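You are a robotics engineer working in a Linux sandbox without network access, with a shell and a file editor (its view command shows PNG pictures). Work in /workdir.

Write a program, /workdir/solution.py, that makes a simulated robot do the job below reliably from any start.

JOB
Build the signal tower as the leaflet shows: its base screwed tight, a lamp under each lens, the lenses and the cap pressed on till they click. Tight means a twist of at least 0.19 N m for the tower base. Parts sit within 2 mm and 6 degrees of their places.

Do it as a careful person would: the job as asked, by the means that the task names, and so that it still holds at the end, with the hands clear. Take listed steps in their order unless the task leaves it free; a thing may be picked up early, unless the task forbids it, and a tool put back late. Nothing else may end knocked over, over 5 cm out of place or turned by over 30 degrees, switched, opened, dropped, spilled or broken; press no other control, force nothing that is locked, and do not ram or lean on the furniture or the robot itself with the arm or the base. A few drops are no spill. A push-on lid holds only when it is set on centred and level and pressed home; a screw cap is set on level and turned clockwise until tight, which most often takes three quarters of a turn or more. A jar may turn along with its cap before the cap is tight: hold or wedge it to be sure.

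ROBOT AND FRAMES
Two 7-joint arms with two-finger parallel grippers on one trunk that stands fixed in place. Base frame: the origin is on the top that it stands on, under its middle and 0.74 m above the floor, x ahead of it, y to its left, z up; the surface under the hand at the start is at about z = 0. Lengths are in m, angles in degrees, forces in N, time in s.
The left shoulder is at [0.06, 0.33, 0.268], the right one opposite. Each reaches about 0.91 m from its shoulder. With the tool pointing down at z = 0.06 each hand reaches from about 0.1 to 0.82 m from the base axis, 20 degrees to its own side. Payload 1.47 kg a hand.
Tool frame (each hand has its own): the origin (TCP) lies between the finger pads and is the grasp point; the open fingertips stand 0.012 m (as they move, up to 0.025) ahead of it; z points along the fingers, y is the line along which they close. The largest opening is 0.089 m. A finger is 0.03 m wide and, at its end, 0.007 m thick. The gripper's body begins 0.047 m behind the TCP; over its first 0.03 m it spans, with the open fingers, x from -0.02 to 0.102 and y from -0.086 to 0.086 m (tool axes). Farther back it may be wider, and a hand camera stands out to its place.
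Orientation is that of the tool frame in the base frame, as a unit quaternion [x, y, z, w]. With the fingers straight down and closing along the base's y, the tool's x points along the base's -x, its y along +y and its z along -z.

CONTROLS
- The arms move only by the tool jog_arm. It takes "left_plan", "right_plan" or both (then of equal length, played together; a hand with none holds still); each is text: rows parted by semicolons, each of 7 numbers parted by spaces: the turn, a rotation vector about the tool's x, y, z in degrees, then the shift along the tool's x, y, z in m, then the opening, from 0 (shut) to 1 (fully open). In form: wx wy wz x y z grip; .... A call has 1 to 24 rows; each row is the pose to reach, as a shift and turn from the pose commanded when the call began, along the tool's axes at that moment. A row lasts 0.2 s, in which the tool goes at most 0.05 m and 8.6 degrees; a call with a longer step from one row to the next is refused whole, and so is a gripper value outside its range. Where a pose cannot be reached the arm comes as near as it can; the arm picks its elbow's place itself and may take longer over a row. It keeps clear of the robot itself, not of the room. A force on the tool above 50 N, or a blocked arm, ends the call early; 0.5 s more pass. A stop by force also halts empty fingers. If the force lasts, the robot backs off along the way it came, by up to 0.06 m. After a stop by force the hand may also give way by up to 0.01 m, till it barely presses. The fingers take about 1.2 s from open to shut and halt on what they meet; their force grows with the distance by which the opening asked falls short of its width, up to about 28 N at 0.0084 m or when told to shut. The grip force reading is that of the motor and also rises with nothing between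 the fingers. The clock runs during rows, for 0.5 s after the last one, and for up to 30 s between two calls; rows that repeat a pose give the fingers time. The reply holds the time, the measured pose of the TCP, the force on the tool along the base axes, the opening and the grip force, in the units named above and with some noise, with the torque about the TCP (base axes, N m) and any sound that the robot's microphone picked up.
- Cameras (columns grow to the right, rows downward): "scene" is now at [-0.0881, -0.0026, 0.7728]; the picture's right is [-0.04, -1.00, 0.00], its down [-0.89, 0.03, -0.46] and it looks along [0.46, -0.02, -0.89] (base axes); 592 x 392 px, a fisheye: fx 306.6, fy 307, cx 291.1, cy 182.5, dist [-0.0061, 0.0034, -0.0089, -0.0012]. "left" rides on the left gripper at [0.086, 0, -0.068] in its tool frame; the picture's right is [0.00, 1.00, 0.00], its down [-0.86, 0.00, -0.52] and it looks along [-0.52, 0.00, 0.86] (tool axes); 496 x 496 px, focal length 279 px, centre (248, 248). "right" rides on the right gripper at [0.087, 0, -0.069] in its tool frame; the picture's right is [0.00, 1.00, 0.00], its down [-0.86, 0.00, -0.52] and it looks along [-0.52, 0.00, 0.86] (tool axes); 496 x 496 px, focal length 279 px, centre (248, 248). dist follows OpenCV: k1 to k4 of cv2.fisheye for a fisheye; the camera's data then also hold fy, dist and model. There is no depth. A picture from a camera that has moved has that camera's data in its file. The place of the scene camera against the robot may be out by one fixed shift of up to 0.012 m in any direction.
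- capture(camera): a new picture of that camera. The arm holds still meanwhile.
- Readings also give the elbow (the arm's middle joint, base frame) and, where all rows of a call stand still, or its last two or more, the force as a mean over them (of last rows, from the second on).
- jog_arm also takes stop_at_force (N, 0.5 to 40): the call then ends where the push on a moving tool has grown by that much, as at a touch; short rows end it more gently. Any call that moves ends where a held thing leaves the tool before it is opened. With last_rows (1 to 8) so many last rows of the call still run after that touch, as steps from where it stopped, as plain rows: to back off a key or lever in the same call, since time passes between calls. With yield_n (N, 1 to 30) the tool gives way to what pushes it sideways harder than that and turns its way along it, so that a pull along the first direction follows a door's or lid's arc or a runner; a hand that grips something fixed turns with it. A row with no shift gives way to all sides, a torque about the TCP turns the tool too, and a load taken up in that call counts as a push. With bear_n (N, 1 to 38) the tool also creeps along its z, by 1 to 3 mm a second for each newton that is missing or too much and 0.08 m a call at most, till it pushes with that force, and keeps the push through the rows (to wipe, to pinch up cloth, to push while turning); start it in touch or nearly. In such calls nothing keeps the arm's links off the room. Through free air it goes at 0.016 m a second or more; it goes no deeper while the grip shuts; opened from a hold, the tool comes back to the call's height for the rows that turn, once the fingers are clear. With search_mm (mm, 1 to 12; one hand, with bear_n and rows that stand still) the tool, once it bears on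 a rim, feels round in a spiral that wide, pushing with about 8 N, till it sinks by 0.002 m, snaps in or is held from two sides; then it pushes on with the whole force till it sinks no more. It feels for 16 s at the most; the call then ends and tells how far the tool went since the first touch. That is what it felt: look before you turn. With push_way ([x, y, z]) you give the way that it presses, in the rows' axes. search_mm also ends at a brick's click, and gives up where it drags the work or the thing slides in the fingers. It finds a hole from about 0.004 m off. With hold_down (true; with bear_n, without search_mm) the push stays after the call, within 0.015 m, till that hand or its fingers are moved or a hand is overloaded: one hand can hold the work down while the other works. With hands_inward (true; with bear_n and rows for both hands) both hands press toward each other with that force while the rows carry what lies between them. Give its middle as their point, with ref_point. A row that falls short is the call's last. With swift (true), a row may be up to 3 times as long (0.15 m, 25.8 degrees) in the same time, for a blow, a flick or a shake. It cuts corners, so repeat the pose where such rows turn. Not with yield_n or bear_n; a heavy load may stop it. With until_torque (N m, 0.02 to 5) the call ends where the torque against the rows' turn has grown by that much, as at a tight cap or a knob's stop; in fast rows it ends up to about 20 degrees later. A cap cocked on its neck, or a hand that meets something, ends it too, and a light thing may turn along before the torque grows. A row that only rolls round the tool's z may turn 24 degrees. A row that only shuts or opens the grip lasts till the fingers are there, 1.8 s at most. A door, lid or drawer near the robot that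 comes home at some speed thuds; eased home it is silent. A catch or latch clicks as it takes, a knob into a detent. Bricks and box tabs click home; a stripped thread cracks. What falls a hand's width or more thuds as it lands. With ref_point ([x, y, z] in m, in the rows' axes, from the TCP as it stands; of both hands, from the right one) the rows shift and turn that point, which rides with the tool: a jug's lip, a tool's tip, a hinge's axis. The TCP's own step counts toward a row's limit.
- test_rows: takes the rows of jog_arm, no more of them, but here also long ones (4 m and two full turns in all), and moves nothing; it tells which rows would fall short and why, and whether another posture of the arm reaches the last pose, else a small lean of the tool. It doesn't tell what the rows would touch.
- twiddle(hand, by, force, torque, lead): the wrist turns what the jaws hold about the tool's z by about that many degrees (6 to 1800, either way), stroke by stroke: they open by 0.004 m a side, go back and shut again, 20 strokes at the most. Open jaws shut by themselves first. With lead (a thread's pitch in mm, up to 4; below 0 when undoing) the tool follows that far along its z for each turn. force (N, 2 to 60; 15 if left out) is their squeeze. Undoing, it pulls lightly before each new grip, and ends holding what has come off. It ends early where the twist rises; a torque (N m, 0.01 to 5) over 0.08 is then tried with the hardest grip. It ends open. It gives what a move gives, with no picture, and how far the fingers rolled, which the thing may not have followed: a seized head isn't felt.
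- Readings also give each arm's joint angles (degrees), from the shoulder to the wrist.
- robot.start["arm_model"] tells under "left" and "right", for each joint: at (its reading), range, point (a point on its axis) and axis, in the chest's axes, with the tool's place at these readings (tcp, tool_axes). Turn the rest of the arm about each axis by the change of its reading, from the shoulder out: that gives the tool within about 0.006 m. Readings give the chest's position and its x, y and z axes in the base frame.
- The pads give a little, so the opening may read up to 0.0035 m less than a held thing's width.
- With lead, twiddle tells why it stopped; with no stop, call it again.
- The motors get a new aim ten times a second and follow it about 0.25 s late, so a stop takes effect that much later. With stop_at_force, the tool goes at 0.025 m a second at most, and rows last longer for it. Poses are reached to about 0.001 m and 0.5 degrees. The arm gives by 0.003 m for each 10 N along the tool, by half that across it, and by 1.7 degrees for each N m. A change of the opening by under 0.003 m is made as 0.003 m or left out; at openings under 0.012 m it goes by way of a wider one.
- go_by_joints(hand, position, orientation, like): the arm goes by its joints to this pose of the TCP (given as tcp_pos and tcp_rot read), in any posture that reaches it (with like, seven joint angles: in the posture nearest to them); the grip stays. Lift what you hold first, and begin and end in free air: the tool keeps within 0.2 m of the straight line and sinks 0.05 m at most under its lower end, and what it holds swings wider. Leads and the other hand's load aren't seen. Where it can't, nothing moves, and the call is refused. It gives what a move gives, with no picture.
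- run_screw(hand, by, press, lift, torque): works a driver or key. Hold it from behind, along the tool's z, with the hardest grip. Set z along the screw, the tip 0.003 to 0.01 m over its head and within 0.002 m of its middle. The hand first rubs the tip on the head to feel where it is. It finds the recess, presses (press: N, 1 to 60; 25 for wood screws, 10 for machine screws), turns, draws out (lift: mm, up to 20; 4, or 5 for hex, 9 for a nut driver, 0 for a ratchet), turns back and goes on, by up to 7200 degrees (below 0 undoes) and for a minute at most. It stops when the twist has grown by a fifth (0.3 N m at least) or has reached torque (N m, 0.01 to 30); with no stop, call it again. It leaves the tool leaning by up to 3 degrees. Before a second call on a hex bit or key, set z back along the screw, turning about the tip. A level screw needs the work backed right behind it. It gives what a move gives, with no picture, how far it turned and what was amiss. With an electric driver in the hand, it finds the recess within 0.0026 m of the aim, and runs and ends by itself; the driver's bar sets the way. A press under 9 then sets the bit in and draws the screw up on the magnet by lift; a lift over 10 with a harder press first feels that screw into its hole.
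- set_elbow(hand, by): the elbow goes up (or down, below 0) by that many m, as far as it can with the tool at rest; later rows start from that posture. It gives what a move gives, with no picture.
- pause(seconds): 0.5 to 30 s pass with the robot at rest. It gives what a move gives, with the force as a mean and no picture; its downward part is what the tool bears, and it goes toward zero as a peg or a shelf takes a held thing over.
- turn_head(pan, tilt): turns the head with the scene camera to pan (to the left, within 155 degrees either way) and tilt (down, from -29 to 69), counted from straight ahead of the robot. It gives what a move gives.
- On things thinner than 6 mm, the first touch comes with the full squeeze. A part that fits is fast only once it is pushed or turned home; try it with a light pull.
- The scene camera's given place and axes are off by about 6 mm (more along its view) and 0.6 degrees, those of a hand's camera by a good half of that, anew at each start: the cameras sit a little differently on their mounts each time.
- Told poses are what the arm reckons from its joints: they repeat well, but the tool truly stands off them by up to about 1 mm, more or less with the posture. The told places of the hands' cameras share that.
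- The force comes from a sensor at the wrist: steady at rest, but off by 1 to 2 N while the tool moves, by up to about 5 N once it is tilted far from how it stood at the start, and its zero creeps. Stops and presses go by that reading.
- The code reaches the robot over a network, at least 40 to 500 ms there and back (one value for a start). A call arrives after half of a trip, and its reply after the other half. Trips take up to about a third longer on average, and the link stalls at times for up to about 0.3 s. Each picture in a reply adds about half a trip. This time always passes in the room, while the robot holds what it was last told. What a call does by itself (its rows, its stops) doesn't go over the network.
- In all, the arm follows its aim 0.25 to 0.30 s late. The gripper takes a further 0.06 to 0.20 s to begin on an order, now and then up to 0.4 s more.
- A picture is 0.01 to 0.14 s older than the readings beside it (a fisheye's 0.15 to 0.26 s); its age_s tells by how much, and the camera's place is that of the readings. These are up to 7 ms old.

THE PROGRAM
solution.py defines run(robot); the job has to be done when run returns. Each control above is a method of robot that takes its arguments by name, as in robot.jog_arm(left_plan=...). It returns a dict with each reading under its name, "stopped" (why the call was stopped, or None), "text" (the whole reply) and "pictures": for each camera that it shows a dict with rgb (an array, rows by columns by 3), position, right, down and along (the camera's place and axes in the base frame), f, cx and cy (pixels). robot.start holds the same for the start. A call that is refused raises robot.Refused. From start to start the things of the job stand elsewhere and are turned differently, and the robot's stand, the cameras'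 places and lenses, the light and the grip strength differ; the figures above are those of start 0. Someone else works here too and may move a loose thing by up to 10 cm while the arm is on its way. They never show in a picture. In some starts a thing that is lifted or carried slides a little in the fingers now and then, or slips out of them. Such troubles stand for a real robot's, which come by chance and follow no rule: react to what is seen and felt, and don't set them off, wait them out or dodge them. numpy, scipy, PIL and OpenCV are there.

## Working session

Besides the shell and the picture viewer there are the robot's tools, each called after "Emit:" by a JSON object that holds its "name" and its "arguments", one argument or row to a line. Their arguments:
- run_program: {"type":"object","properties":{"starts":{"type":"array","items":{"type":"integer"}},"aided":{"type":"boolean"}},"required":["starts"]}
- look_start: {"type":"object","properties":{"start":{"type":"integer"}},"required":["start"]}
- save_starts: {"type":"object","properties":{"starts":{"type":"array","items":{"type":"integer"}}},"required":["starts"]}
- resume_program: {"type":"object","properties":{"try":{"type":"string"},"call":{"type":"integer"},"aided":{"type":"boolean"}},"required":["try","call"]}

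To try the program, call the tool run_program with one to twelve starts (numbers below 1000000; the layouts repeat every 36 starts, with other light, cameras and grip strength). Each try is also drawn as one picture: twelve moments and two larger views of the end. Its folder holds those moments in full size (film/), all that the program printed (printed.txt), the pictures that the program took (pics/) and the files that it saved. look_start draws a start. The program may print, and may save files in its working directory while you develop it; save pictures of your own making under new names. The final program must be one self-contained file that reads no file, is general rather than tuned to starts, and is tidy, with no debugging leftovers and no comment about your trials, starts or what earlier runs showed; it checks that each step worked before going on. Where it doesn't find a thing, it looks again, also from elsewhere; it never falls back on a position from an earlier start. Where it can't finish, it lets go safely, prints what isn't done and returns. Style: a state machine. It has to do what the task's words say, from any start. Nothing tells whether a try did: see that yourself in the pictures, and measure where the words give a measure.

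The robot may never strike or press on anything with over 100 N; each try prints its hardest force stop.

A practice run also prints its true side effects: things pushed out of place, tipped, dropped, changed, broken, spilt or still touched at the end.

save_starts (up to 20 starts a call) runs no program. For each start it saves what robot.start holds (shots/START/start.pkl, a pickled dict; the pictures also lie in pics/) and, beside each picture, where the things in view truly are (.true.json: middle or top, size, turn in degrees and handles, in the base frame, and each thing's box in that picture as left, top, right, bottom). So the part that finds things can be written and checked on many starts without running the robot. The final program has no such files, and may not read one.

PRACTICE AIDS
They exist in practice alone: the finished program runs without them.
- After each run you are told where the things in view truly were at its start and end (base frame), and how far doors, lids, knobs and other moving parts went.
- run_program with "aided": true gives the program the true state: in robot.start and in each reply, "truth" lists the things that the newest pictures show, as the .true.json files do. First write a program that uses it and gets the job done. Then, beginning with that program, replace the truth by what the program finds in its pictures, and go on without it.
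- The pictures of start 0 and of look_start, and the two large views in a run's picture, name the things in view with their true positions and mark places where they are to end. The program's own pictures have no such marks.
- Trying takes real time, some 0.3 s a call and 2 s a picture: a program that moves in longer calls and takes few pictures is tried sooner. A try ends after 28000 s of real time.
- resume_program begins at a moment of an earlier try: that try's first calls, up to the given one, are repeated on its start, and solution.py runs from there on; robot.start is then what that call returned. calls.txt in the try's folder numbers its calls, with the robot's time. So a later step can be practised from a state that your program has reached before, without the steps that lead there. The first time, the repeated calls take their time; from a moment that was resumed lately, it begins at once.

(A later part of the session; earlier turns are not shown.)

Emit:
{"name": "run_program", "arguments": {
  "starts": [84,85,86,87,88,89,90,91,92,93,94,95],
  "aided": true
}}

```text
start 84: the program ran to its end; ended at 836 s after 421 calls; force stops 0; side effects: none; picture: runs/048_start84/film.png
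truly, at the start (base frame, m): weighted tower foot middle [0.341, -0.108, 0.017], turned 57.0 degrees; plug-in lamp middle [0.248, 0.084, 0.02], turned -96.0 degrees; plug-in lamp middle [0.313, 0.058, 0.02], turned -179.0 degrees; plug-in lamp middle [0.317, 0.156, 0.02], turned -165.0 degrees; plug-in lamp middle [0.429, 0.076, 0.02], turned -96.0 degrees; tower base middle [0.232, 0.151, 0.024], turned 172.0 degrees; green lens middle [0.317, -0.31, 0.026], turned -84.0 degrees; blue lens middle [0.242, -0.284, 0.026], turned -22.0 degrees; orange lens middle [0.405, -0.309, 0.022], turned 44.0 degrees; red lens middle [0.25, -0.361, 0.026], turned 90.0 degrees; tower cap middle [0.392, 0.214, 0.01], turned 109.0 degrees; lamp tray middle [0.321, 0.1, 0.007], turned -90.0 degrees; signal tower leaflet middle [0.561, -0.11, 0.133], turned -90.0 degrees; lens tray middle [0.291, -0.32, 0.006], turned -90.0 degrees; box of wood screws middle [0.733, 0.026, 0.17], turned -91.0 degrees; box of terminals middle [0.748, -0.269, 0.215], turned -90.0 degrees
truly, at the end (base frame, m): weighted tower foot middle [0.34, -0.108, 0.017], turned 57.0 degrees; tower base middle [0.34, -0.108, 0.04], turned 170.0 degrees; green lens middle [0.34, -0.108, 0.076], turned -64.0 degrees; blue lens middle [0.34, -0.108, 0.114], turned -30.0 degrees; orange lens middle [0.34, -0.108, 0.152], turned 115.0 degrees; red lens middle [0.34, -0.108, 0.191], turned 114.0 degrees; tower cap middle [0.34, -0.108, 0.217], turned 110.0 degrees; orange work t-shirt middle [0.273, 0.419, 0.04], its own corners (two of the hem, then the upper outer ends) [[0.151, 0.422, 0.002], [0.282, 0.431, 0.002], [0.175, 0.306, 0.009], [0.187, 0.483, 0.001]], the middle of its top edge [0.388, 0.393, 0.005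], 14% lying open; lens tray middle [0.291, -0.32, 0.006], turned -90.0 degrees; box of wood screws middle [0.733, 0.444, 0.23], turned -91.0 degrees
The tower is built.
calls 421 time 836.4

start 85: the program ran to its end; ended at 802 s after 398 calls; force stops 0; side effects: none; picture: runs/048_start85/film.png
truly, at the start (base frame, m): weighted tower foot middle [0.2, 0.053, 0.017], turned -167.0 degrees; plug-in lamp middle [0.209, 0.239, 0.02], turned -155.0 degrees; plug-in lamp middle [0.277, 0.36, 0.016], turned -103.0 degrees; plug-in lamp middle [0.256, 0.217, 0.02], turned -119.0 degrees; plug-in lamp middle [0.254, 0.291, 0.02], turned 59.0 degrees; tower base middle [0.167, 0.304, 0.024], turned -4.0 degrees; green lens middle [0.355, -0.158, 0.022], turned -141.0 degrees; blue lens middle [0.195, -0.139, 0.026], turned -161.0 degrees; orange lens middle [0.282, -0.129, 0.026], turned 90.0 degrees; red lens middle [0.2, -0.211, 0.026], turned 90.0 degrees; tower cap middle [0.318, 0.258, 0.014], turned 91.0 degrees; box of wall plugs middle [0.693, -0.433, 0.26], turned -90.0 degrees; box of wall plugs middle [0.693, -0.436, 0.18], turned -91.0 degrees; lamp tray middle [0.253, 0.246, 0.007], turned -92.0 degrees; box of terminals middle [0.698, 0.315, 0.165], turned -89.0 degrees; box of crimp lugs middle [0.688, 0.467, 0.16], turned -91.0 degrees
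truly, at the end (base frame, m): weighted tower foot middle [0.2, 0.054, 0.017], turned -167.0 degrees; tower base middle [0.2, 0.054, 0.04], turned -15.0 degrees; green lens middle [0.2, 0.054, 0.076], turned -91.0 degrees; blue lens middle [0.2, 0.054, 0.114], turned -162.0 degrees; orange lens middle [0.2, 0.054, 0.152], turned 100.0 degrees; red lens middle [0.2, 0.054, 0.191], turned 138.0 degrees; tower cap middle [0.2, 0.054, 0.217], turned 44.0 degrees; orange work t-shirt middle [0.223, 0.569, 0.04], its own corners (two of the hem, then the upper outer ends) [[0.101, 0.572, 0.002], [0.232, 0.581, 0.002], [0.125, 0.456, 0.009], [0.138, 0.633, 0.001]], the middle of its top edge [0.338, 0.543, 0.005], 14% lying open; lamp tray middle [0.253, 0.246, 0.007], turned -92.0 degrees; box of wall plugs middle [0.693, -0.433, 0.26], turned -90.0 degrees; lens tray middle [0.241, -0.17, 0.006], turned -90.0 degrees; box of wall plugs middle [0.693, -0.436, 0.18], turned -91.0 degrees; box of crimp lugs middle [0.688, 0.467, 0.16], turned -91.0 degrees; box of terminals middle [0.698, 0.315, 0.165], turned -89.0 degrees; box of wood screws middle [0.683, 0.594, 0.23], turned -91.0 degrees
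The tower is built.
calls 398 time 802.1

start 86: the program ran to its end; ended at 867 s after 415 calls; force stops 0; side effects: none; picture: runs/048_start86/film.png
truly, at the start (base frame, m): weighted tower foot middle [0.291, 0.01, 0.017], turned 105.0 degrees; plug-in lamp middle [0.397, 0.309, 0.016], turned -47.0 degrees; plug-in lamp middle [0.425, 0.223, 0.02], turned 143.0 degrees; plug-in lamp middle [0.294, 0.219, 0.02], turned 64.0 degrees; plug-in lamp middle [0.319, 0.157, 0.02], turned -64.0 degrees; tower base middle [0.155, 0.227, 0.02], turned -3.0 degrees; green lens middle [0.332, -0.261, 0.026], turned 90.0 degrees; blue lens middle [0.25, -0.179, 0.026], turned 90.0 degrees; orange lens middle [0.332, -0.179, 0.026], turned 90.0 degrees; red lens middle [0.412, -0.208, 0.022], turned -147.0 degrees; tower cap middle [0.366, 0.236, 0.014], turned 90.0 degrees; signal tower leaflet middle [0.569, -0.026, 0.133], turned -91.0 degrees; lens tray middle [0.291, -0.22, 0.006], turned -90.0 degrees; lamp tray middle [0.321, 0.2, 0.007], turned -90.0 degrees; box of terminals middle [0.748, -0.169, 0.215], turned -90.0 degrees; box of wood screws middle [0.733, 0.126, 0.17], turned -91.0 degrees
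truly, at the end (base frame, m): weighted tower foot middle [0.291, 0.01, 0.017], turned 105.0 degrees; tower base middle [0.291, 0.01, 0.04], turned 5.0 degrees; green lens middle [0.291, 0.01, 0.076], turned 87.0 degrees; blue lens middle [0.291, 0.01, 0.114], turned 111.0 degrees; orange lens middle [0.291, 0.01, 0.152], turned 119.0 degrees; red lens middle [0.291, 0.01, 0.191], turned -146.0 degrees; tower cap middle [0.291, 0.01, 0.217], turned 90.0 degrees; orange work t-shirt middle [0.273, 0.519, 0.04], its own corners (two of the hem, then the upper outer ends) [[0.151, 0.522, 0.002], [0.282, 0.531, 0.002], [0.175, 0.406, 0.009], [0.187, 0.583, 0.001]], the middle of its top edge [0.388, 0.493, 0.005], 14% lying open; lens tray middle [0.291, -0.22, 0.006], turned -90.0 degrees; lamp tray middle [0.321, 0.2, 0.007], turned -90.0 degrees
The tower is built.
calls 415 time 866.9

start 87: the program ran to its end; ended at 764 s after 412 calls; force stops 0; side effects: none; picture: runs/048_start87/film.png
truly, at the start (base frame, m): weighted tower foot middle [0.318, -0.015, 0.017], turned 64.0 degrees; plug-in lamp middle [0.418, 0.205, 0.02], turned -163.0 degrees; plug-in lamp middle [0.335, 0.172, 0.02], turned -94.0 degrees; plug-in lamp middle [0.297, 0.313, 0.016], turned 84.0 degrees; plug-in lamp middle [0.405, 0.158, 0.02], turned -90.0 degrees; tower base middle [0.23, 0.228, 0.024], turned -73.0 degrees; green lens middle [0.33, -0.25, 0.026], turned 89.0 degrees; blue lens middle [0.235, -0.266, 0.026], turned 90.0 degrees; orange lens middle [0.405, -0.181, 0.022], turned -91.0 degrees; red lens middle [0.419, -0.252, 0.022], turned -158.0 degrees; tower cap middle [0.326, 0.24, 0.014], turned -20.0 degrees; signal tower leaflet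 middle [0.562, -0.047, 0.133], turned -90.0 degrees; lamp tray middle [0.321, 0.2, 0.007], turned -90.0 degrees; lens tray middle [0.291, -0.22, 0.006], turned -90.0 degrees; box of wood screws middle [0.733, 0.126, 0.17], turned -91.0 degrees; box of terminals middle [0.748, -0.169, 0.215], turned -90.0 degrees
truly, at the end (base frame, m): weighted tower foot middle [0.318, -0.015, 0.017], turned 64.0 degrees; tower base middle [0.318, -0.015, 0.04], turned -65.0 degrees; green lens middle [0.318, -0.015, 0.076], turned 99.0 degrees; blue lens middle [0.318, -0.015, 0.114], turned 133.0 degrees; orange lens middle [0.318, -0.015, 0.152], turned -111.0 degrees; red lens middle [0.318, -0.015, 0.191], turned -78.0 degrees; tower cap middle [0.318, -0.015, 0.217], turned -11.0 degrees; orange work t-shirt middle [0.273, 0.519, 0.04], its own corners (two of the hem, then the upper outer ends) [[0.151, 0.522, 0.002], [0.282, 0.531, 0.002], [0.175, 0.406, 0.009], [0.187, 0.583, 0.001]], the middle of its top edge [0.388, 0.493, 0.005], 14% lying open; lens tray middle [0.291, -0.22, 0.006], turned -90.0 degrees; lamp tray middle [0.32, 0.2, 0.007], turned -90.0 degrees
The tower is built.
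calls 412 time 763.6

start 88: the program ran to its end; ended at 779 s after 399 calls; force stops 0; side effects: none; picture: runs/048_start88/film.png
truly, at the start (base frame, m): weighted tower foot middle [0.212, 0.007, 0.017], turned 4.0 degrees; plug-in lamp middle [0.258, 0.16, 0.02], turned 173.0 degrees; plug-in lamp middle [0.425, 0.201, 0.02], turned -80.0 degrees; plug-in lamp middle [0.428, 0.168, 0.02], turned 11.0 degrees; plug-in lamp middle [0.412, 0.238, 0.02], turned 32.0 degrees; tower base middle [0.224, 0.251, 0.024], turned -105.0 degrees; green lens middle [0.42, -0.277, 0.022], turned 129.0 degrees; blue lens middle [0.25, -0.179, 0.026], turned 90.0 degrees; orange lens middle [0.332, -0.179, 0.026], turned 90.0 degrees; red lens middle [0.25, -0.261, 0.026], turned 90.0 degrees; tower cap middle [0.308, 0.23, 0.014], turned 63.0 degrees; signal tower leaflet middle [0.566, 0.005, 0.133], turned -89.0 degrees; lens tray middle [0.291, -0.22, 0.006], turned -90.0 degrees; box of terminals middle [0.748, -0.169, 0.215], turned -90.0 degrees; box of terminals middle [0.748, -0.167, 0.165], turned -91.0 degrees; box of crimp lugs middle [0.738, -0.015, 0.2], turned -91.0 degrees
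truly, at the end (base frame, m): weighted tower foot middle [0.211, 0.008, 0.017], turned 4.0 degrees; tower base middle [0.211, 0.008, 0.04], turned -108.0 degrees; green lens middle [0.211, 0.008, 0.076], turned -171.0 degrees; blue lens middle [0.211, 0.008, 0.114], turned 91.0 degrees; orange lens middle [0.211, 0.008, 0.152], turned 110.0 degrees; red lens middle [0.211, 0.008, 0.191], turned 111.0 degrees; tower cap middle [0.211, 0.008, 0.217], turned 62.0 degrees; orange work t-shirt middle [0.273, 0.519, 0.04], its own corners (two of the hem, then the upper outer ends) [[0.151, 0.522, 0.002], [0.282, 0.531, 0.002], [0.175, 0.406, 0.009], [0.187, 0.583, 0.001]], the middle of its top edge [0.388, 0.493, 0.005], 14% lying open; lens tray middle [0.291, -0.22, 0.006], turned -90.0 degrees; lamp tray middle [0.32, 0.2, 0.007], turned -90.0 degrees
The tower is built.
calls 399 time 778.9

start 89: the program ran to its end; ended at 791 s after 402 calls; force stops 0; side effects: none; picture: runs/048_start89/film.png
truly, at the start (base frame, m): weighted tower foot middle [0.281, -0.118, 0.017], turned 104.0 degrees; plug-in lamp middle [0.237, 0.058, 0.02], turned -90.0 degrees; plug-in lamp middle [0.293, 0.058, 0.02], turned -90.0 degrees; plug-in lamp middle [0.327, 0.071, 0.02], turned 13.0 degrees; plug-in lamp middle [0.405, 0.058, 0.02], turned -90.0 degrees; tower base middle [0.241, 0.22, 0.02], turned 28.0 degrees; green lens middle [0.332, -0.361, 0.026], turned 90.0 degrees; blue lens middle [0.25, -0.279, 0.026], turned 90.0 degrees; orange lens middle [0.417, -0.324, 0.022], turned 22.0 degrees; red lens middle [0.25, -0.361, 0.026], turned 90.0 degrees; tower cap middle [0.393, 0.149, 0.014], turned -8.0 degrees; lamp tray middle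 [0.321, 0.1, 0.007], turned -90.0 degrees; signal tower leaflet middle [0.561, -0.11, 0.133], turned -90.0 degrees; lens tray middle [0.291, -0.32, 0.006], turned -90.0 degrees; box of terminals middle [0.748, -0.269, 0.215], turned -90.0 degrees; box of wood screws middle [0.733, 0.026, 0.17], turned -91.0 degrees
truly, at the end (base frame, m): weighted tower foot middle [0.281, -0.118, 0.017], turned 104.0 degrees; tower base middle [0.281, -0.118, 0.04], turned 27.0 degrees; green lens middle [0.281, -0.118, 0.076], turned 131.0 degrees; blue lens middle [0.281, -0.118, 0.114], turned 90.0 degrees; orange lens middle [0.281, -0.118, 0.152], turned 91.0 degrees; red lens middle [0.281, -0.118, 0.191], turned 122.0 degrees; tower cap middle [0.281, -0.118, 0.217], turned -9.0 degrees; orange work t-shirt middle [0.273, 0.419, 0.04], its own corners (two of the hem, then the upper outer ends) [[0.151, 0.422, 0.002], [0.282, 0.431, 0.002], [0.175, 0.306, 0.009], [0.187, 0.483, 0.001]], the middle of its top edge [0.388, 0.393, 0.005], 14% lying open; lens tray middle [0.291, -0.32, 0.006], turned -90.0 degrees; box of wood screws middle [0.733, 0.444, 0.23], turned -91.0 degrees
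The tower is built.
calls 402 time 791.3

start 90: the program ran to its end; ended at 808 s after 402 calls; force stops 0; side effects: none; picture: runs/048_start90/film.png
truly, at the start (base frame, m): weighted tower foot middle [0.212, 0.007, 0.017], turned -17.0 degrees; plug-in lamp middle [0.332, 0.311, 0.016], turned -44.0 degrees; plug-in lamp middle [0.412, 0.237, 0.02], turned 76.0 degrees; plug-in lamp middle [0.349, 0.158, 0.02], turned -90.0 degrees; plug-in lamp middle [0.418, 0.315, 0.016], turned -22.0 degrees; tower base middle [0.239, 0.253, 0.024], turned -160.0 degrees; green lens middle [0.261, -0.269, 0.026], turned 110.0 degrees; blue lens middle [0.25, -0.179, 0.026], turned 90.0 degrees; orange lens middle [0.332, -0.179, 0.026], turned 90.0 degrees; red lens middle [0.43, -0.286, 0.022], turned -114.0 degrees; tower cap middle [0.324, 0.206, 0.014], turned 1.0 degrees; signal tower leaflet middle [0.561, -0.01, 0.133], turned -90.0 degrees; box of terminals middle [0.748, -0.169, 0.215], turned -90.0 degrees; box of crimp lugs middle [0.738, -0.015, 0.2], turned -91.0 degrees; lens tray middle [0.291, -0.22, 0.006], turned -90.0 degrees; lamp tray middle [0.321, 0.2, 0.007], turned -90.0 degrees
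truly, at the end (base frame, m): weighted tower foot middle [0.211, 0.008, 0.017], turned -17.0 degrees; tower base middle [0.211, 0.008, 0.04], turned -173.0 degrees; green lens middle [0.211, 0.008, 0.076], turned 111.0 degrees; blue lens middle [0.211, 0.008, 0.114], turned 152.0 degrees; orange lens middle [0.211, 0.008, 0.152], turned 111.0 degrees; red lens middle [0.211, 0.008, 0.191], turned -34.0 degrees; tower cap middle [0.211, 0.008, 0.217], turned -29.0 degrees; orange work t-shirt middle [0.273, 0.519, 0.04], its own corners (two of the hem, then the upper outer ends) [[0.151, 0.522, 0.002], [0.282, 0.531, 0.002], [0.175, 0.406, 0.009], [0.188, 0.583, 0.001]], the middle of its top edge [0.388, 0.493, 0.005], 14% lying open; lens tray middle [0.291, -0.22, 0.006], turned -90.0 degrees; lamp tray middle [0.32, 0.201, 0.007], turned -90.0 degrees
The tower is built.
calls 402 time 807.8

start 91: the program ran to its end; ended at 889 s after 414 calls; force stops 0; side effects: none; picture: runs/048_start91/film.png
truly, at the start (base frame, m): weighted tower foot middle [0.295, -0.012, 0.017], turned -14.0 degrees; plug-in lamp middle [0.258, 0.175, 0.02], turned 43.0 degrees; plug-in lamp middle [0.431, 0.257, 0.02], turned 22.0 degrees; plug-in lamp middle [0.208, 0.148, 0.02], turned -79.0 degrees; plug-in lamp middle [0.371, 0.164, 0.02], turned 165.0 degrees; tower base middle [0.219, 0.317, 0.02], turned -107.0 degrees; green lens middle [0.332, -0.261, 0.026], turned 90.0 degrees; blue lens middle [0.25, -0.179, 0.026], turned 90.0 degrees; orange lens middle [0.418, -0.215, 0.022], turned -78.0 degrees; red lens middle [0.25, -0.261, 0.026], turned 90.0 degrees; tower cap middle [0.369, 0.256, 0.014], turned -158.0 degrees; signal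 tower leaflet middle [0.561, -0.01, 0.133], turned -90.0 degrees; lamp tray middle [0.321, 0.2, 0.007], turned -90.0 degrees; box of terminals middle [0.748, -0.169, 0.215], turned -90.0 degrees; box of crimp lugs middle [0.738, -0.015, 0.2], turned -91.0 degrees; box of wood screws middle [0.733, 0.126, 0.17], turned -91.0 degrees
truly, at the end (base frame, m): weighted tower foot middle [0.295, -0.012, 0.017], turned -14.0 degrees; tower base middle [0.295, -0.012, 0.04], turned -102.0 degrees; green lens middle [0.295, -0.012, 0.076], turned 109.0 degrees; blue lens middle [0.295, -0.012, 0.114], turned 81.0 degrees; orange lens middle [0.295, -0.012, 0.152], turned -126.0 degrees; red lens middle [0.295, -0.012, 0.191], turned 88.0 degrees; tower cap middle [0.295, -0.012, 0.217], turned -143.0 degrees; orange work t-shirt middle [0.273, 0.519, 0.04], its own corners (two of the hem, then the upper outer ends) [[0.151, 0.522, 0.002], [0.282, 0.531, 0.002], [0.175, 0.406, 0.009], [0.187, 0.583, 0.001]], the middle of its top edge [0.388, 0.493, 0.005], 14% lying open; lens tray middle [0.291, -0.22, 0.006], turned -90.0 degrees; lamp tray middle [0.321, 0.2, 0.007], turned -90.0 degrees
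The tower is built.
calls 414 time 888.4

start 92: the program ran to its end; ended at 967 s after 418 calls; force stops 0; side effects: none; picture: runs/048_start92/film.png
truly, at the start (base frame, m): weighted tower foot middle [0.278, 0.004, 0.017], turned -82.0 degrees; plug-in lamp middle [0.225, 0.15, 0.02], turned -90.0 degrees; plug-in lamp middle [0.312, 0.199, 0.02], turned 79.0 degrees; plug-in lamp middle [0.35, 0.309, 0.016], turned -96.0 degrees; plug-in lamp middle [0.416, 0.295, 0.016], turned -109.0 degrees; tower base middle [0.254, 0.229, 0.024], turned 90.0 degrees; green lens middle [0.416, -0.215, 0.022], turned -151.0 degrees; blue lens middle [0.25, -0.179, 0.026], turned 90.0 degrees; orange lens middle [0.332, -0.179, 0.026], turned 90.0 degrees; red lens middle [0.296, -0.274, 0.026], turned 13.0 degrees; tower cap middle [0.405, 0.219, 0.014], turned 103.0 degrees; box of terminals middle [0.748, 0.265, 0.165], turned -89.0 degrees; lamp tray middle [0.309, 0.193, 0.007], turned -90.0 degrees; box of crimp lugs middle [0.738, 0.417, 0.16], turned -91.0 degrees; box of wood screws middle [0.733, 0.126, 0.17], turned -91.0 degrees; signal tower leaflet middle [0.561, -0.01, 0.133], turned -90.0 degrees
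truly, at the end (base frame, m): weighted tower foot middle [0.278, 0.005, 0.017], turned -82.0 degrees; tower base middle [0.278, 0.005, 0.04], turned 39.0 degrees; green lens middle [0.278, 0.005, 0.076], turned -71.0 degrees; blue lens middle [0.278, 0.005, 0.114], turned 141.0 degrees; orange lens middle [0.278, 0.005, 0.152], turned 101.0 degrees; red lens middle [0.278, 0.005, 0.191], turned 83.0 degrees; tower cap middle [0.278, 0.005, 0.217], turned 61.0 degrees; orange work t-shirt middle [0.273, 0.519, 0.04], its own corners (two of the hem, then the upper outer ends) [[0.151, 0.522, 0.002], [0.282, 0.531, 0.002], [0.175, 0.406, 0.009], [0.188, 0.583, 0.001]], the middle of its top edge [0.388, 0.493, 0.005], 14% lying open; lens tray middle [0.291, -0.22, 0.006], turned -90.0 degrees; lamp tray middle [0.308, 0.194, 0.007], turned -90.0 degrees
The tower is built.
calls 418 time 966.5

start 93: the program ran to its end; ended at 786 s after 382 calls; force stops 0; side effects: none; picture: runs/048_start93/film.png
truly, at the start (base frame, m): weighted tower foot middle [0.191, 0.007, 0.017], turned 112.0 degrees; plug-in lamp middle [0.261, 0.16, 0.02], turned -177.0 degrees; plug-in lamp middle [0.312, 0.307, 0.016], turned -70.0 degrees; plug-in lamp middle [0.365, 0.293, 0.016], turned -172.0 degrees; plug-in lamp middle [0.209, 0.19, 0.02], turned 153.0 degrees; tower base middle [0.266, 0.236, 0.024], turned 90.0 degrees; green lens middle [0.332, -0.261, 0.026], turned 90.0 degrees; blue lens middle [0.313, -0.172, 0.026], turned 15.0 degrees; orange lens middle [0.417, -0.207, 0.022], turned -105.0 degrees; red lens middle [0.25, -0.261, 0.026], turned 90.0 degrees; tower cap middle [0.401, 0.195, 0.014], turned -57.0 degrees; lamp tray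 middle [0.321, 0.2, 0.007], turned -90.0 degrees; signal tower leaflet middle [0.571, 0.074, 0.133], turned -90.0 degrees; box of terminals middle [0.748, 0.265, 0.165], turned -89.0 degrees; lens tray middle [0.291, -0.22, 0.006], turned -90.0 degrees; box of crimp lugs middle [0.738, 0.417, 0.16], turned -91.0 degrees
truly, at the end (base frame, m): weighted tower foot middle [0.191, 0.007, 0.017], turned 112.0 degrees; tower base middle [0.191, 0.007, 0.04], turned 8.0 degrees; green lens middle [0.191, 0.007, 0.076], turned 140.0 degrees; blue lens middle [0.191, 0.007, 0.114], turned 47.0 degrees; orange lens middle [0.191, 0.007, 0.152], turned -68.0 degrees; red lens middle [0.191, 0.007, 0.191], turned 112.0 degrees; tower cap middle [0.191, 0.007, 0.217], turned -116.0 degrees; orange work t-shirt middle [0.273, 0.519, 0.04], its own corners (two of the hem, then the upper outer ends) [[0.151, 0.522, 0.002], [0.282, 0.531, 0.002], [0.175, 0.406, 0.009], [0.188, 0.583, 0.001]], the middle of its top edge [0.388, 0.493, 0.005], 14% lying open; lens tray middle [0.291, -0.22, 0.006], turned -90.0 degrees; lamp tray middle [0.321, 0.2, 0.007], turned -90.0 degrees
The tower is built.
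calls 382 time 785.8

start 94: the program ran to its end; ended at 844 s after 425 calls; force stops 0; side effects: none; picture: runs/048_start94/film.png
truly, at the start (base frame, m): weighted tower foot middle [0.343, -0.024, 0.017], turned 130.0 degrees; plug-in lamp middle [0.389, 0.331, 0.009], turned -169.0 degrees; plug-in lamp middle [0.274, 0.166, 0.02], turned -156.0 degrees; plug-in lamp middle [0.352, 0.184, 0.02], turned -60.0 degrees; plug-in lamp middle [0.398, 0.188, 0.02], turned 173.0 degrees; tower base middle [0.149, 0.209, 0.02], turned -63.0 degrees; green lens middle [0.31, -0.273, 0.026], turned 94.0 degrees; blue lens middle [0.416, -0.207, 0.022], turned -11.0 degrees; orange lens middle [0.243, -0.173, 0.026], turned -103.0 degrees; red lens middle [0.235, -0.269, 0.026], turned -148.0 degrees; tower cap middle [0.338, 0.248, 0.014], turned -80.0 degrees; lamp tray middle [0.321, 0.2, 0.007], turned -90.0 degrees; signal tower leaflet middle [0.561, -0.01, 0.133], turned -90.0 degrees; lens tray middle [0.291, -0.22, 0.006], turned -90.0 degrees; box of wood screws middle [0.733, 0.126, 0.17], turned -91.0 degrees; box of terminals middle [0.748, 0.265, 0.165], turned -89.0 degrees
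truly, at the end (base frame, m): weighted tower foot middle [0.343, -0.024, 0.017], turned 130.0 degrees; tower base middle [0.343, -0.024, 0.04], turned -55.0 degrees; green lens middle [0.343, -0.024, 0.076], turned 143.0 degrees; blue lens middle [0.343, -0.024, 0.114], turned -23.0 degrees; orange lens middle [0.343, -0.024, 0.152], turned -123.0 degrees; red lens middle [0.343, -0.024, 0.191], turned -117.0 degrees; tower cap middle [0.343, -0.024, 0.217], turned -59.0 degrees; orange work t-shirt middle [0.273, 0.519, 0.04], its own corners (two of the hem, then the upper outer ends) [[0.151, 0.522, 0.002], [0.282, 0.531, 0.002], [0.175, 0.406, 0.009], [0.187, 0.583, 0.001]], the middle of its top edge [0.388, 0.493, 0.005], 14% lying open; lens tray middle [0.291, -0.22, 0.006], turned -90.0 degrees; lamp tray middle [0.321, 0.2, 0.007], turned -90.0 degrees
The tower is built.
calls 425 time 844.1

start 95: the program ran to its end; ended at 2050 s after 1048 calls; force stops 0; side effects: none; picture: runs/048_start95/film.png
truly, at the start (base frame, m): weighted tower foot middle [0.306, 0.095, 0.017], turned -124.0 degrees; plug-in lamp middle [0.378, 0.407, 0.016], turned -179.0 degrees; plug-in lamp middle [0.43, 0.292, 0.02], turned -72.0 degrees; plug-in lamp middle [0.426, 0.257, 0.02], turned -80.0 degrees; plug-in lamp middle [0.252, 0.289, 0.02], turned 179.0 degrees; tower base middle [0.266, 0.336, 0.024], turned 90.0 degrees; green lens middle [0.329, -0.168, 0.026], turned 91.0 degrees; blue lens middle [0.419, -0.158, 0.022], turned -11.0 degrees; orange lens middle [0.328, -0.086, 0.026], turned 91.0 degrees; red lens middle [0.236, -0.145, 0.026], turned 17.0 degrees; tower cap middle [0.417, 0.354, 0.014], turned -97.0 degrees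; signal tower leaflet middle [0.561, 0.09, 0.133], turned -90.0 degrees; box of terminals middle [0.748, -0.069, 0.215], turned -90.0 degrees; box of crimp lugs middle [0.738, 0.085, 0.2], turned -91.0 degrees; lamp tray middle [0.321, 0.3, 0.007], turned -90.0 degrees; lens tray middle [0.287, -0.128, 0.006], turned -89.0 degrees
truly, at the end (base frame, m): weighted tower foot middle [0.306, 0.095, 0.017], turned -124.0 degrees; plug-in lamp middle [0.378, 0.407, 0.016], turned -179.0 degrees; plug-in lamp middle [0.43, 0.292, 0.02], turned -72.0 degrees; plug-in lamp middle [0.426, 0.257, 0.02], turned -80.0 degrees; plug-in lamp middle [0.252, 0.289, 0.02], turned 179.0 degrees; tower base middle [0.266, 0.336, 0.024], turned 90.0 degrees; green lens middle [0.329, -0.168, 0.026], turned 91.0 degrees; blue lens middle [0.419, -0.158, 0.022], turned -11.0 degrees; orange lens middle [0.328, -0.086, 0.026], turned 91.0 degrees; red lens middle [0.236, -0.145, 0.026], turned 17.0 degrees; tower cap middle [0.417, 0.354, 0.014], turned -97.0 degrees; lamp tray middle [0.321, 0.3, 0.007], turned -90.0 degrees; orange work t-shirt middle [0.273, 0.619, 0.04], its own corners (two of the hem, then the upper outer ends) [[0.151, 0.622, 0.002], [0.282, 0.631, 0.002], [0.175, 0.506, 0.009], [0.188, 0.683, 0.001]], the middle of its top edge [0.388, 0.593, 0.005], 14% lying open; lens tray middle [0.287, -0.128, 0.006], turned -89.0 degrees
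#45 CALIBRATE 0: the views of the foot don't agree
#95 CALIBRATE 0: the views of the foot don't agree
#145 CALIBRATE 0: the views of the foot don't agree
#195 CALIBRATE 0: the views of the foot don't agree
#245 CALIBRATE 0: the views of the foot don't agree
#295 CALIBRATE 0: the views of the foot don't agree
#345 CALIBRATE 0: the views of the foot don't agree
#395 CALIBRATE 0: the views of the foot don't agree
#445 CALIBRATE 0: the views of the foot don't agree
#495 CALIBRATE 0: the views of the foot don't agree
#545 CALIBRATE 0: the views of the foot don't agree
#595 CALIBRATE 0: the views of the foot don't agree
#645 CALIBRATE 0: the views of the foot don't agree
#695 CALIBRATE 0: the views of the foot don't agree
#745 CALIBRATE 0: the views of the foot don't agree
#795 CALIBRATE 0: the views of the foot don't agree
#845 CALIBRATE 0: the views of the foot don't agree
#895 CALIBRATE 0: the views of the foot don't agree
#945 CALIBRATE 0: the views of the foot don't agree
#995 CALIBRATE 0: the views of the foot don't agree
#1045 CALIBRATE 0: the views of the foot don't agree
Not done: base, lamp, green, lamp, blue, lamp, orange, lamp, red, cap (the views of the foot don't agree).
calls 1048 time 2049.5
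```

```bash
cd /workdir && ls runs | tail -15 && ls runs/048_start95 | head -30 && wc -l src/*.py && head -60 runs/048_start95/log.txt | cut -c1-220
```

```text
045_start9
046_start11
047_start14
048_start84
048_start85
048_start86
048_start87
048_start88
048_start89
048_start90
048_start91
048_start92
048_start93
048_start94
048_start95
calls.txt
film
film.png
log.txt
map.png
map_sorts.png
pics
printed.txt
s0004_SURVEY.bin
s0021_CALIBRATE.bin
s0045_RECOVER.bin
s0053_SURVEY.bin
s0071_CALIBRATE.bin
s0095_RECOVER.bin
s0103_SURVEY.bin
s0121_CALIBRATE.bin
s0145_RECOVER.bin
s0153_SURVEY.bin
s0171_CALIBRATE.bin
s0195_RECOVER.bin
s0203_SURVEY.bin
s0221_CALIBRATE.bin
s0245_RECOVER.bin
s0253_SURVEY.bin
s0271_CALIBRATE.bin
s0295_RECOVER.bin
s0303_SURVEY.bin
s0321_CALIBRATE.bin
s0345_RECOVER.bin
s0353_SURVEY.bin
  101 src/dev.py
  641 src/job.py
  258 src/motion.py
  179 src/room.py
  709 src/vision.py
 1888 total
== PREPARE base #0
 #1 t1 jog l r3  p[380.  369.7 359.8] y-180 l-0 F[ 0.2 -0.1 -0.3] Tz0.00 g88.7  
 #2 t5 go_ l r1  p[299.7 400.2 340.2] y0 l0 F[0.2 0.  0.2] Tz0.00 g88.7 [22, -50, -23, 134, -17, 94, 6] 
 #3 t7 jog r r5  p[379.9 -13.3 359.2] y-180 l0 F[-0.2  0.1 -0.1] Tz0.01 g88.7  
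 #4 t11 go_ r r1  p[ 299.9 -399.9  339.4] y-0 l0 F[-0.1  0.   0.1] Tz0.00 g88.7 [22, -51, -23, 134, -17, 94, 6] 
== SURVEY base #4
 #5 t13 jog l r8  p[209.1 366.4 304.8] y15 l-8 F[0.1 0.2 0.3] Tz0.00 g88.7 [12, -78, -9, 153, -13, 98, 22] 
 #6 look left
 #7 t16 jog l r10  p[367.3 339.7 305.2] y0 l-8 F[ 0.1  0.2 -0.2] Tz-0.01 g88.7 [23, -44, -18, 141, -14, 74, 12] 
 #8 look left
 #9 t19 jog l r11  p[373.8 156.5 304.6] y-30 l-8 F[-0.2  0.2  0.3] Tz0.00 g88.7 [40, -31, -9, 134, -6, 68, 4] 
 #10 look left
 #11 t22 jog l r10  p[212.3 158.1 304.6] y-45 l-8 F[ 0.2 -0.1  0. ] Tz0.00 g88.7 [49, -58, 0, 149, 0, 82, 4] 
 #12 look left
 #13 t26 jog l r13  p[300.  400.3 339.8] y-0 l-0 F[-0.4 -0.2  0. ] Tz0.00 g88.7 [26, -52, -24, 134, -19, 94, 8] 
 #14 t28 jog r r8  p[ 208.7 -367.   305.8] y-15 l-8 F[-0.2  0.3  0.3] Tz0.00 g88.7 [12, -79, -9, 153, -13, 98, 22] 
 #15 look right
 #16 t32 jog r r10  p[ 367.1 -339.5  305.5] y-0 l-8 F[-0.2  0.1  0.1] Tz0.00 g88.7 [24, -44, -18, 141, -15, 74, 13] 
 #17 look right
 #18 t35 jog r r11  p[ 374.  -156.3  305.4] y30 l-8 F[-0.3  0.2  0.2] Tz0.00 g88.7 [41, -31, -10, 134, -6, 68, 4] 
 #19 look right
 #20 t38 jog r r10  p[ 212.1 -158.3  305.5] y45 l-8 F[-0.1  0.1 -0.1] Tz-0.01 g88.7 [49, -59, 0, 149, 0, 82, 4] 
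 #21 look right
   parts [('base', [269, 337, 24], 'U', 0.96), ('cap', [421, 355, 14], 'U', 0.93), ('lamp', [430, 258, 20], 'U', 0.97), ('lamp', [434, 293, 20], 'U', 0.97), ('lamp', [255, 290, 20], 'U', 0.97), ('lamp', [381, 408, 16], '
   cpu 12.4
== CALIBRATE base #21
 #22 t53 jog r r14  p[298.4  77.  187.2] y59 l0 F[-0.1 -0.2  0.1] Tz0.00 g88.7 [53, 3, 7, 120, 0, 57, 0] 
 #23 look right
 #24 t57 jog r r14  p[270.2 105.1 127.5] y-15 l0 F[-0.3  0.2  0.3] Tz0.00 g88.7 [58, 10, 7, 122, -2, 48, 80] 
 #25 look right
 #26 t61 jog r r14  p[284.   51.6 117.9] y60 l0 F[-0.2  0.1  0.1] Tz0.00 g88.7 [49, 4, 10, 132, -1, 44, 1] 
 #27 look right
 #28 t65 jog r r14  p[323.3  80.3 148. ] y135 l0 F[-0.5 -0.1  0.1] Tz-0.01 g88.7 [48, 9, 9, 120, -2, 51, -76] 
 #29 look right
 #30 t69 jog r r14  p[299.4  77.2 187.9] y60 l-0 F[-0.4  0.2 -0.1] Tz-0.01 g88.7 [52, 3, 8, 120, 0, 57, 0] 
 #31 look right
 #32 t73 jog r r14  p[270.7 105.4 127.5] y-15 l-0 F[-0.3  0.1  0.2] Tz0.00 g88.7 [57, 10, 8, 122, -2, 48, 81] 
 #33 look right
 #34 t77 jog r r14  p[283.8  50.9 118.1] y60 l-0 F[-0.5  0.6  0.3] Tz0.00 g88.7 [48, 4, 11, 132, -1, 44, 1] 
 #35 look right
 #36 t81 jog r r14  p[323.6  80.3 147.7] y135 l-0 F[-0.3  0.3  0.1] Tz0.00 g88.7 [47, 9, 11, 120, -2, 51, -76] 
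 #37 look right
 #38 t85 jog r r14  p[299.5  77.6 188. ] y60 l0 F[-0.2  0.3  0.2] Tz0.00 g88.7 [50, 3, 9, 120, 0, 57, 0] 
 #39 look right
 #40 t89 jog r r14  p[271.  105.3 127.3] y-16 l0 F[-0.1  0.   0.3] Tz-0.01 g88.7 [56, 10, 9, 122, -2, 48, 81] 
 #41 look right
 #42 t93 jog r r14  p[283.6  51.4 118.2] y59 l-0 F[-0.2  0.   0.3] Tz-0.01 g88.7 [47, 4, 13, 132, -2, 44, 1] 
 #43 look right
 #44 t97 jog r r14  p[323.8  80.1 147.7] y135 l-0 F[-0.4  0.2  0.3] Tz0.00 g88.7 [41, 9, 17, 120, -3, 51, -75] 
 #45 look right
!! TROUBLE the views of the foot don't agree
== RECOVER base #45
 #46 t99 jog r r3  p[323.8  80.2 147.8] y134 l-0 F[-0.3  0.4  0.4] Tz0.00 g88.7  
 #47 t100 jog r r1  p[323.8  80.2 147.8] y134 l-0 F[-0.3  0.3  0.2] Tz0.00 g88.7  
 #48 t102 jog r r8  p[323.3  80.  359.6] y134 l-0 F[-0.4  0.2 -0.1] Tz0.00 g88.7 [40, 2, 18, 93, -1, 85, -77] 
 #49 t105 go_ r r1  p[ 299.3 -400.5  339.5] y-0 l-0 F[-0.3  0.2  0.5] Tz0.00 g88.7 [23, -51, -23, 135, -18, 94, 7] 
== PREPARE base #49
 #50 t106 jog r r3  p[ 299.6 -399.8  360.3] y0 l-0 F[-0.3  0.   0.2] Tz0.00 g88.7  
 #51 t107 go_ r r1  p[ 299.8 -400.3  339.4] y0 l-0 F[0.1 0.3 0.1] Tz0.00 g88.7 [22, -51, -22, 135, -17, 93, 6] 
 #52 t108 jog l r3  p[300.5 400.2 360.4] y-0 l-0 F[-0.1 -0.1  0.3] Tz0.01 g88.7  
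```

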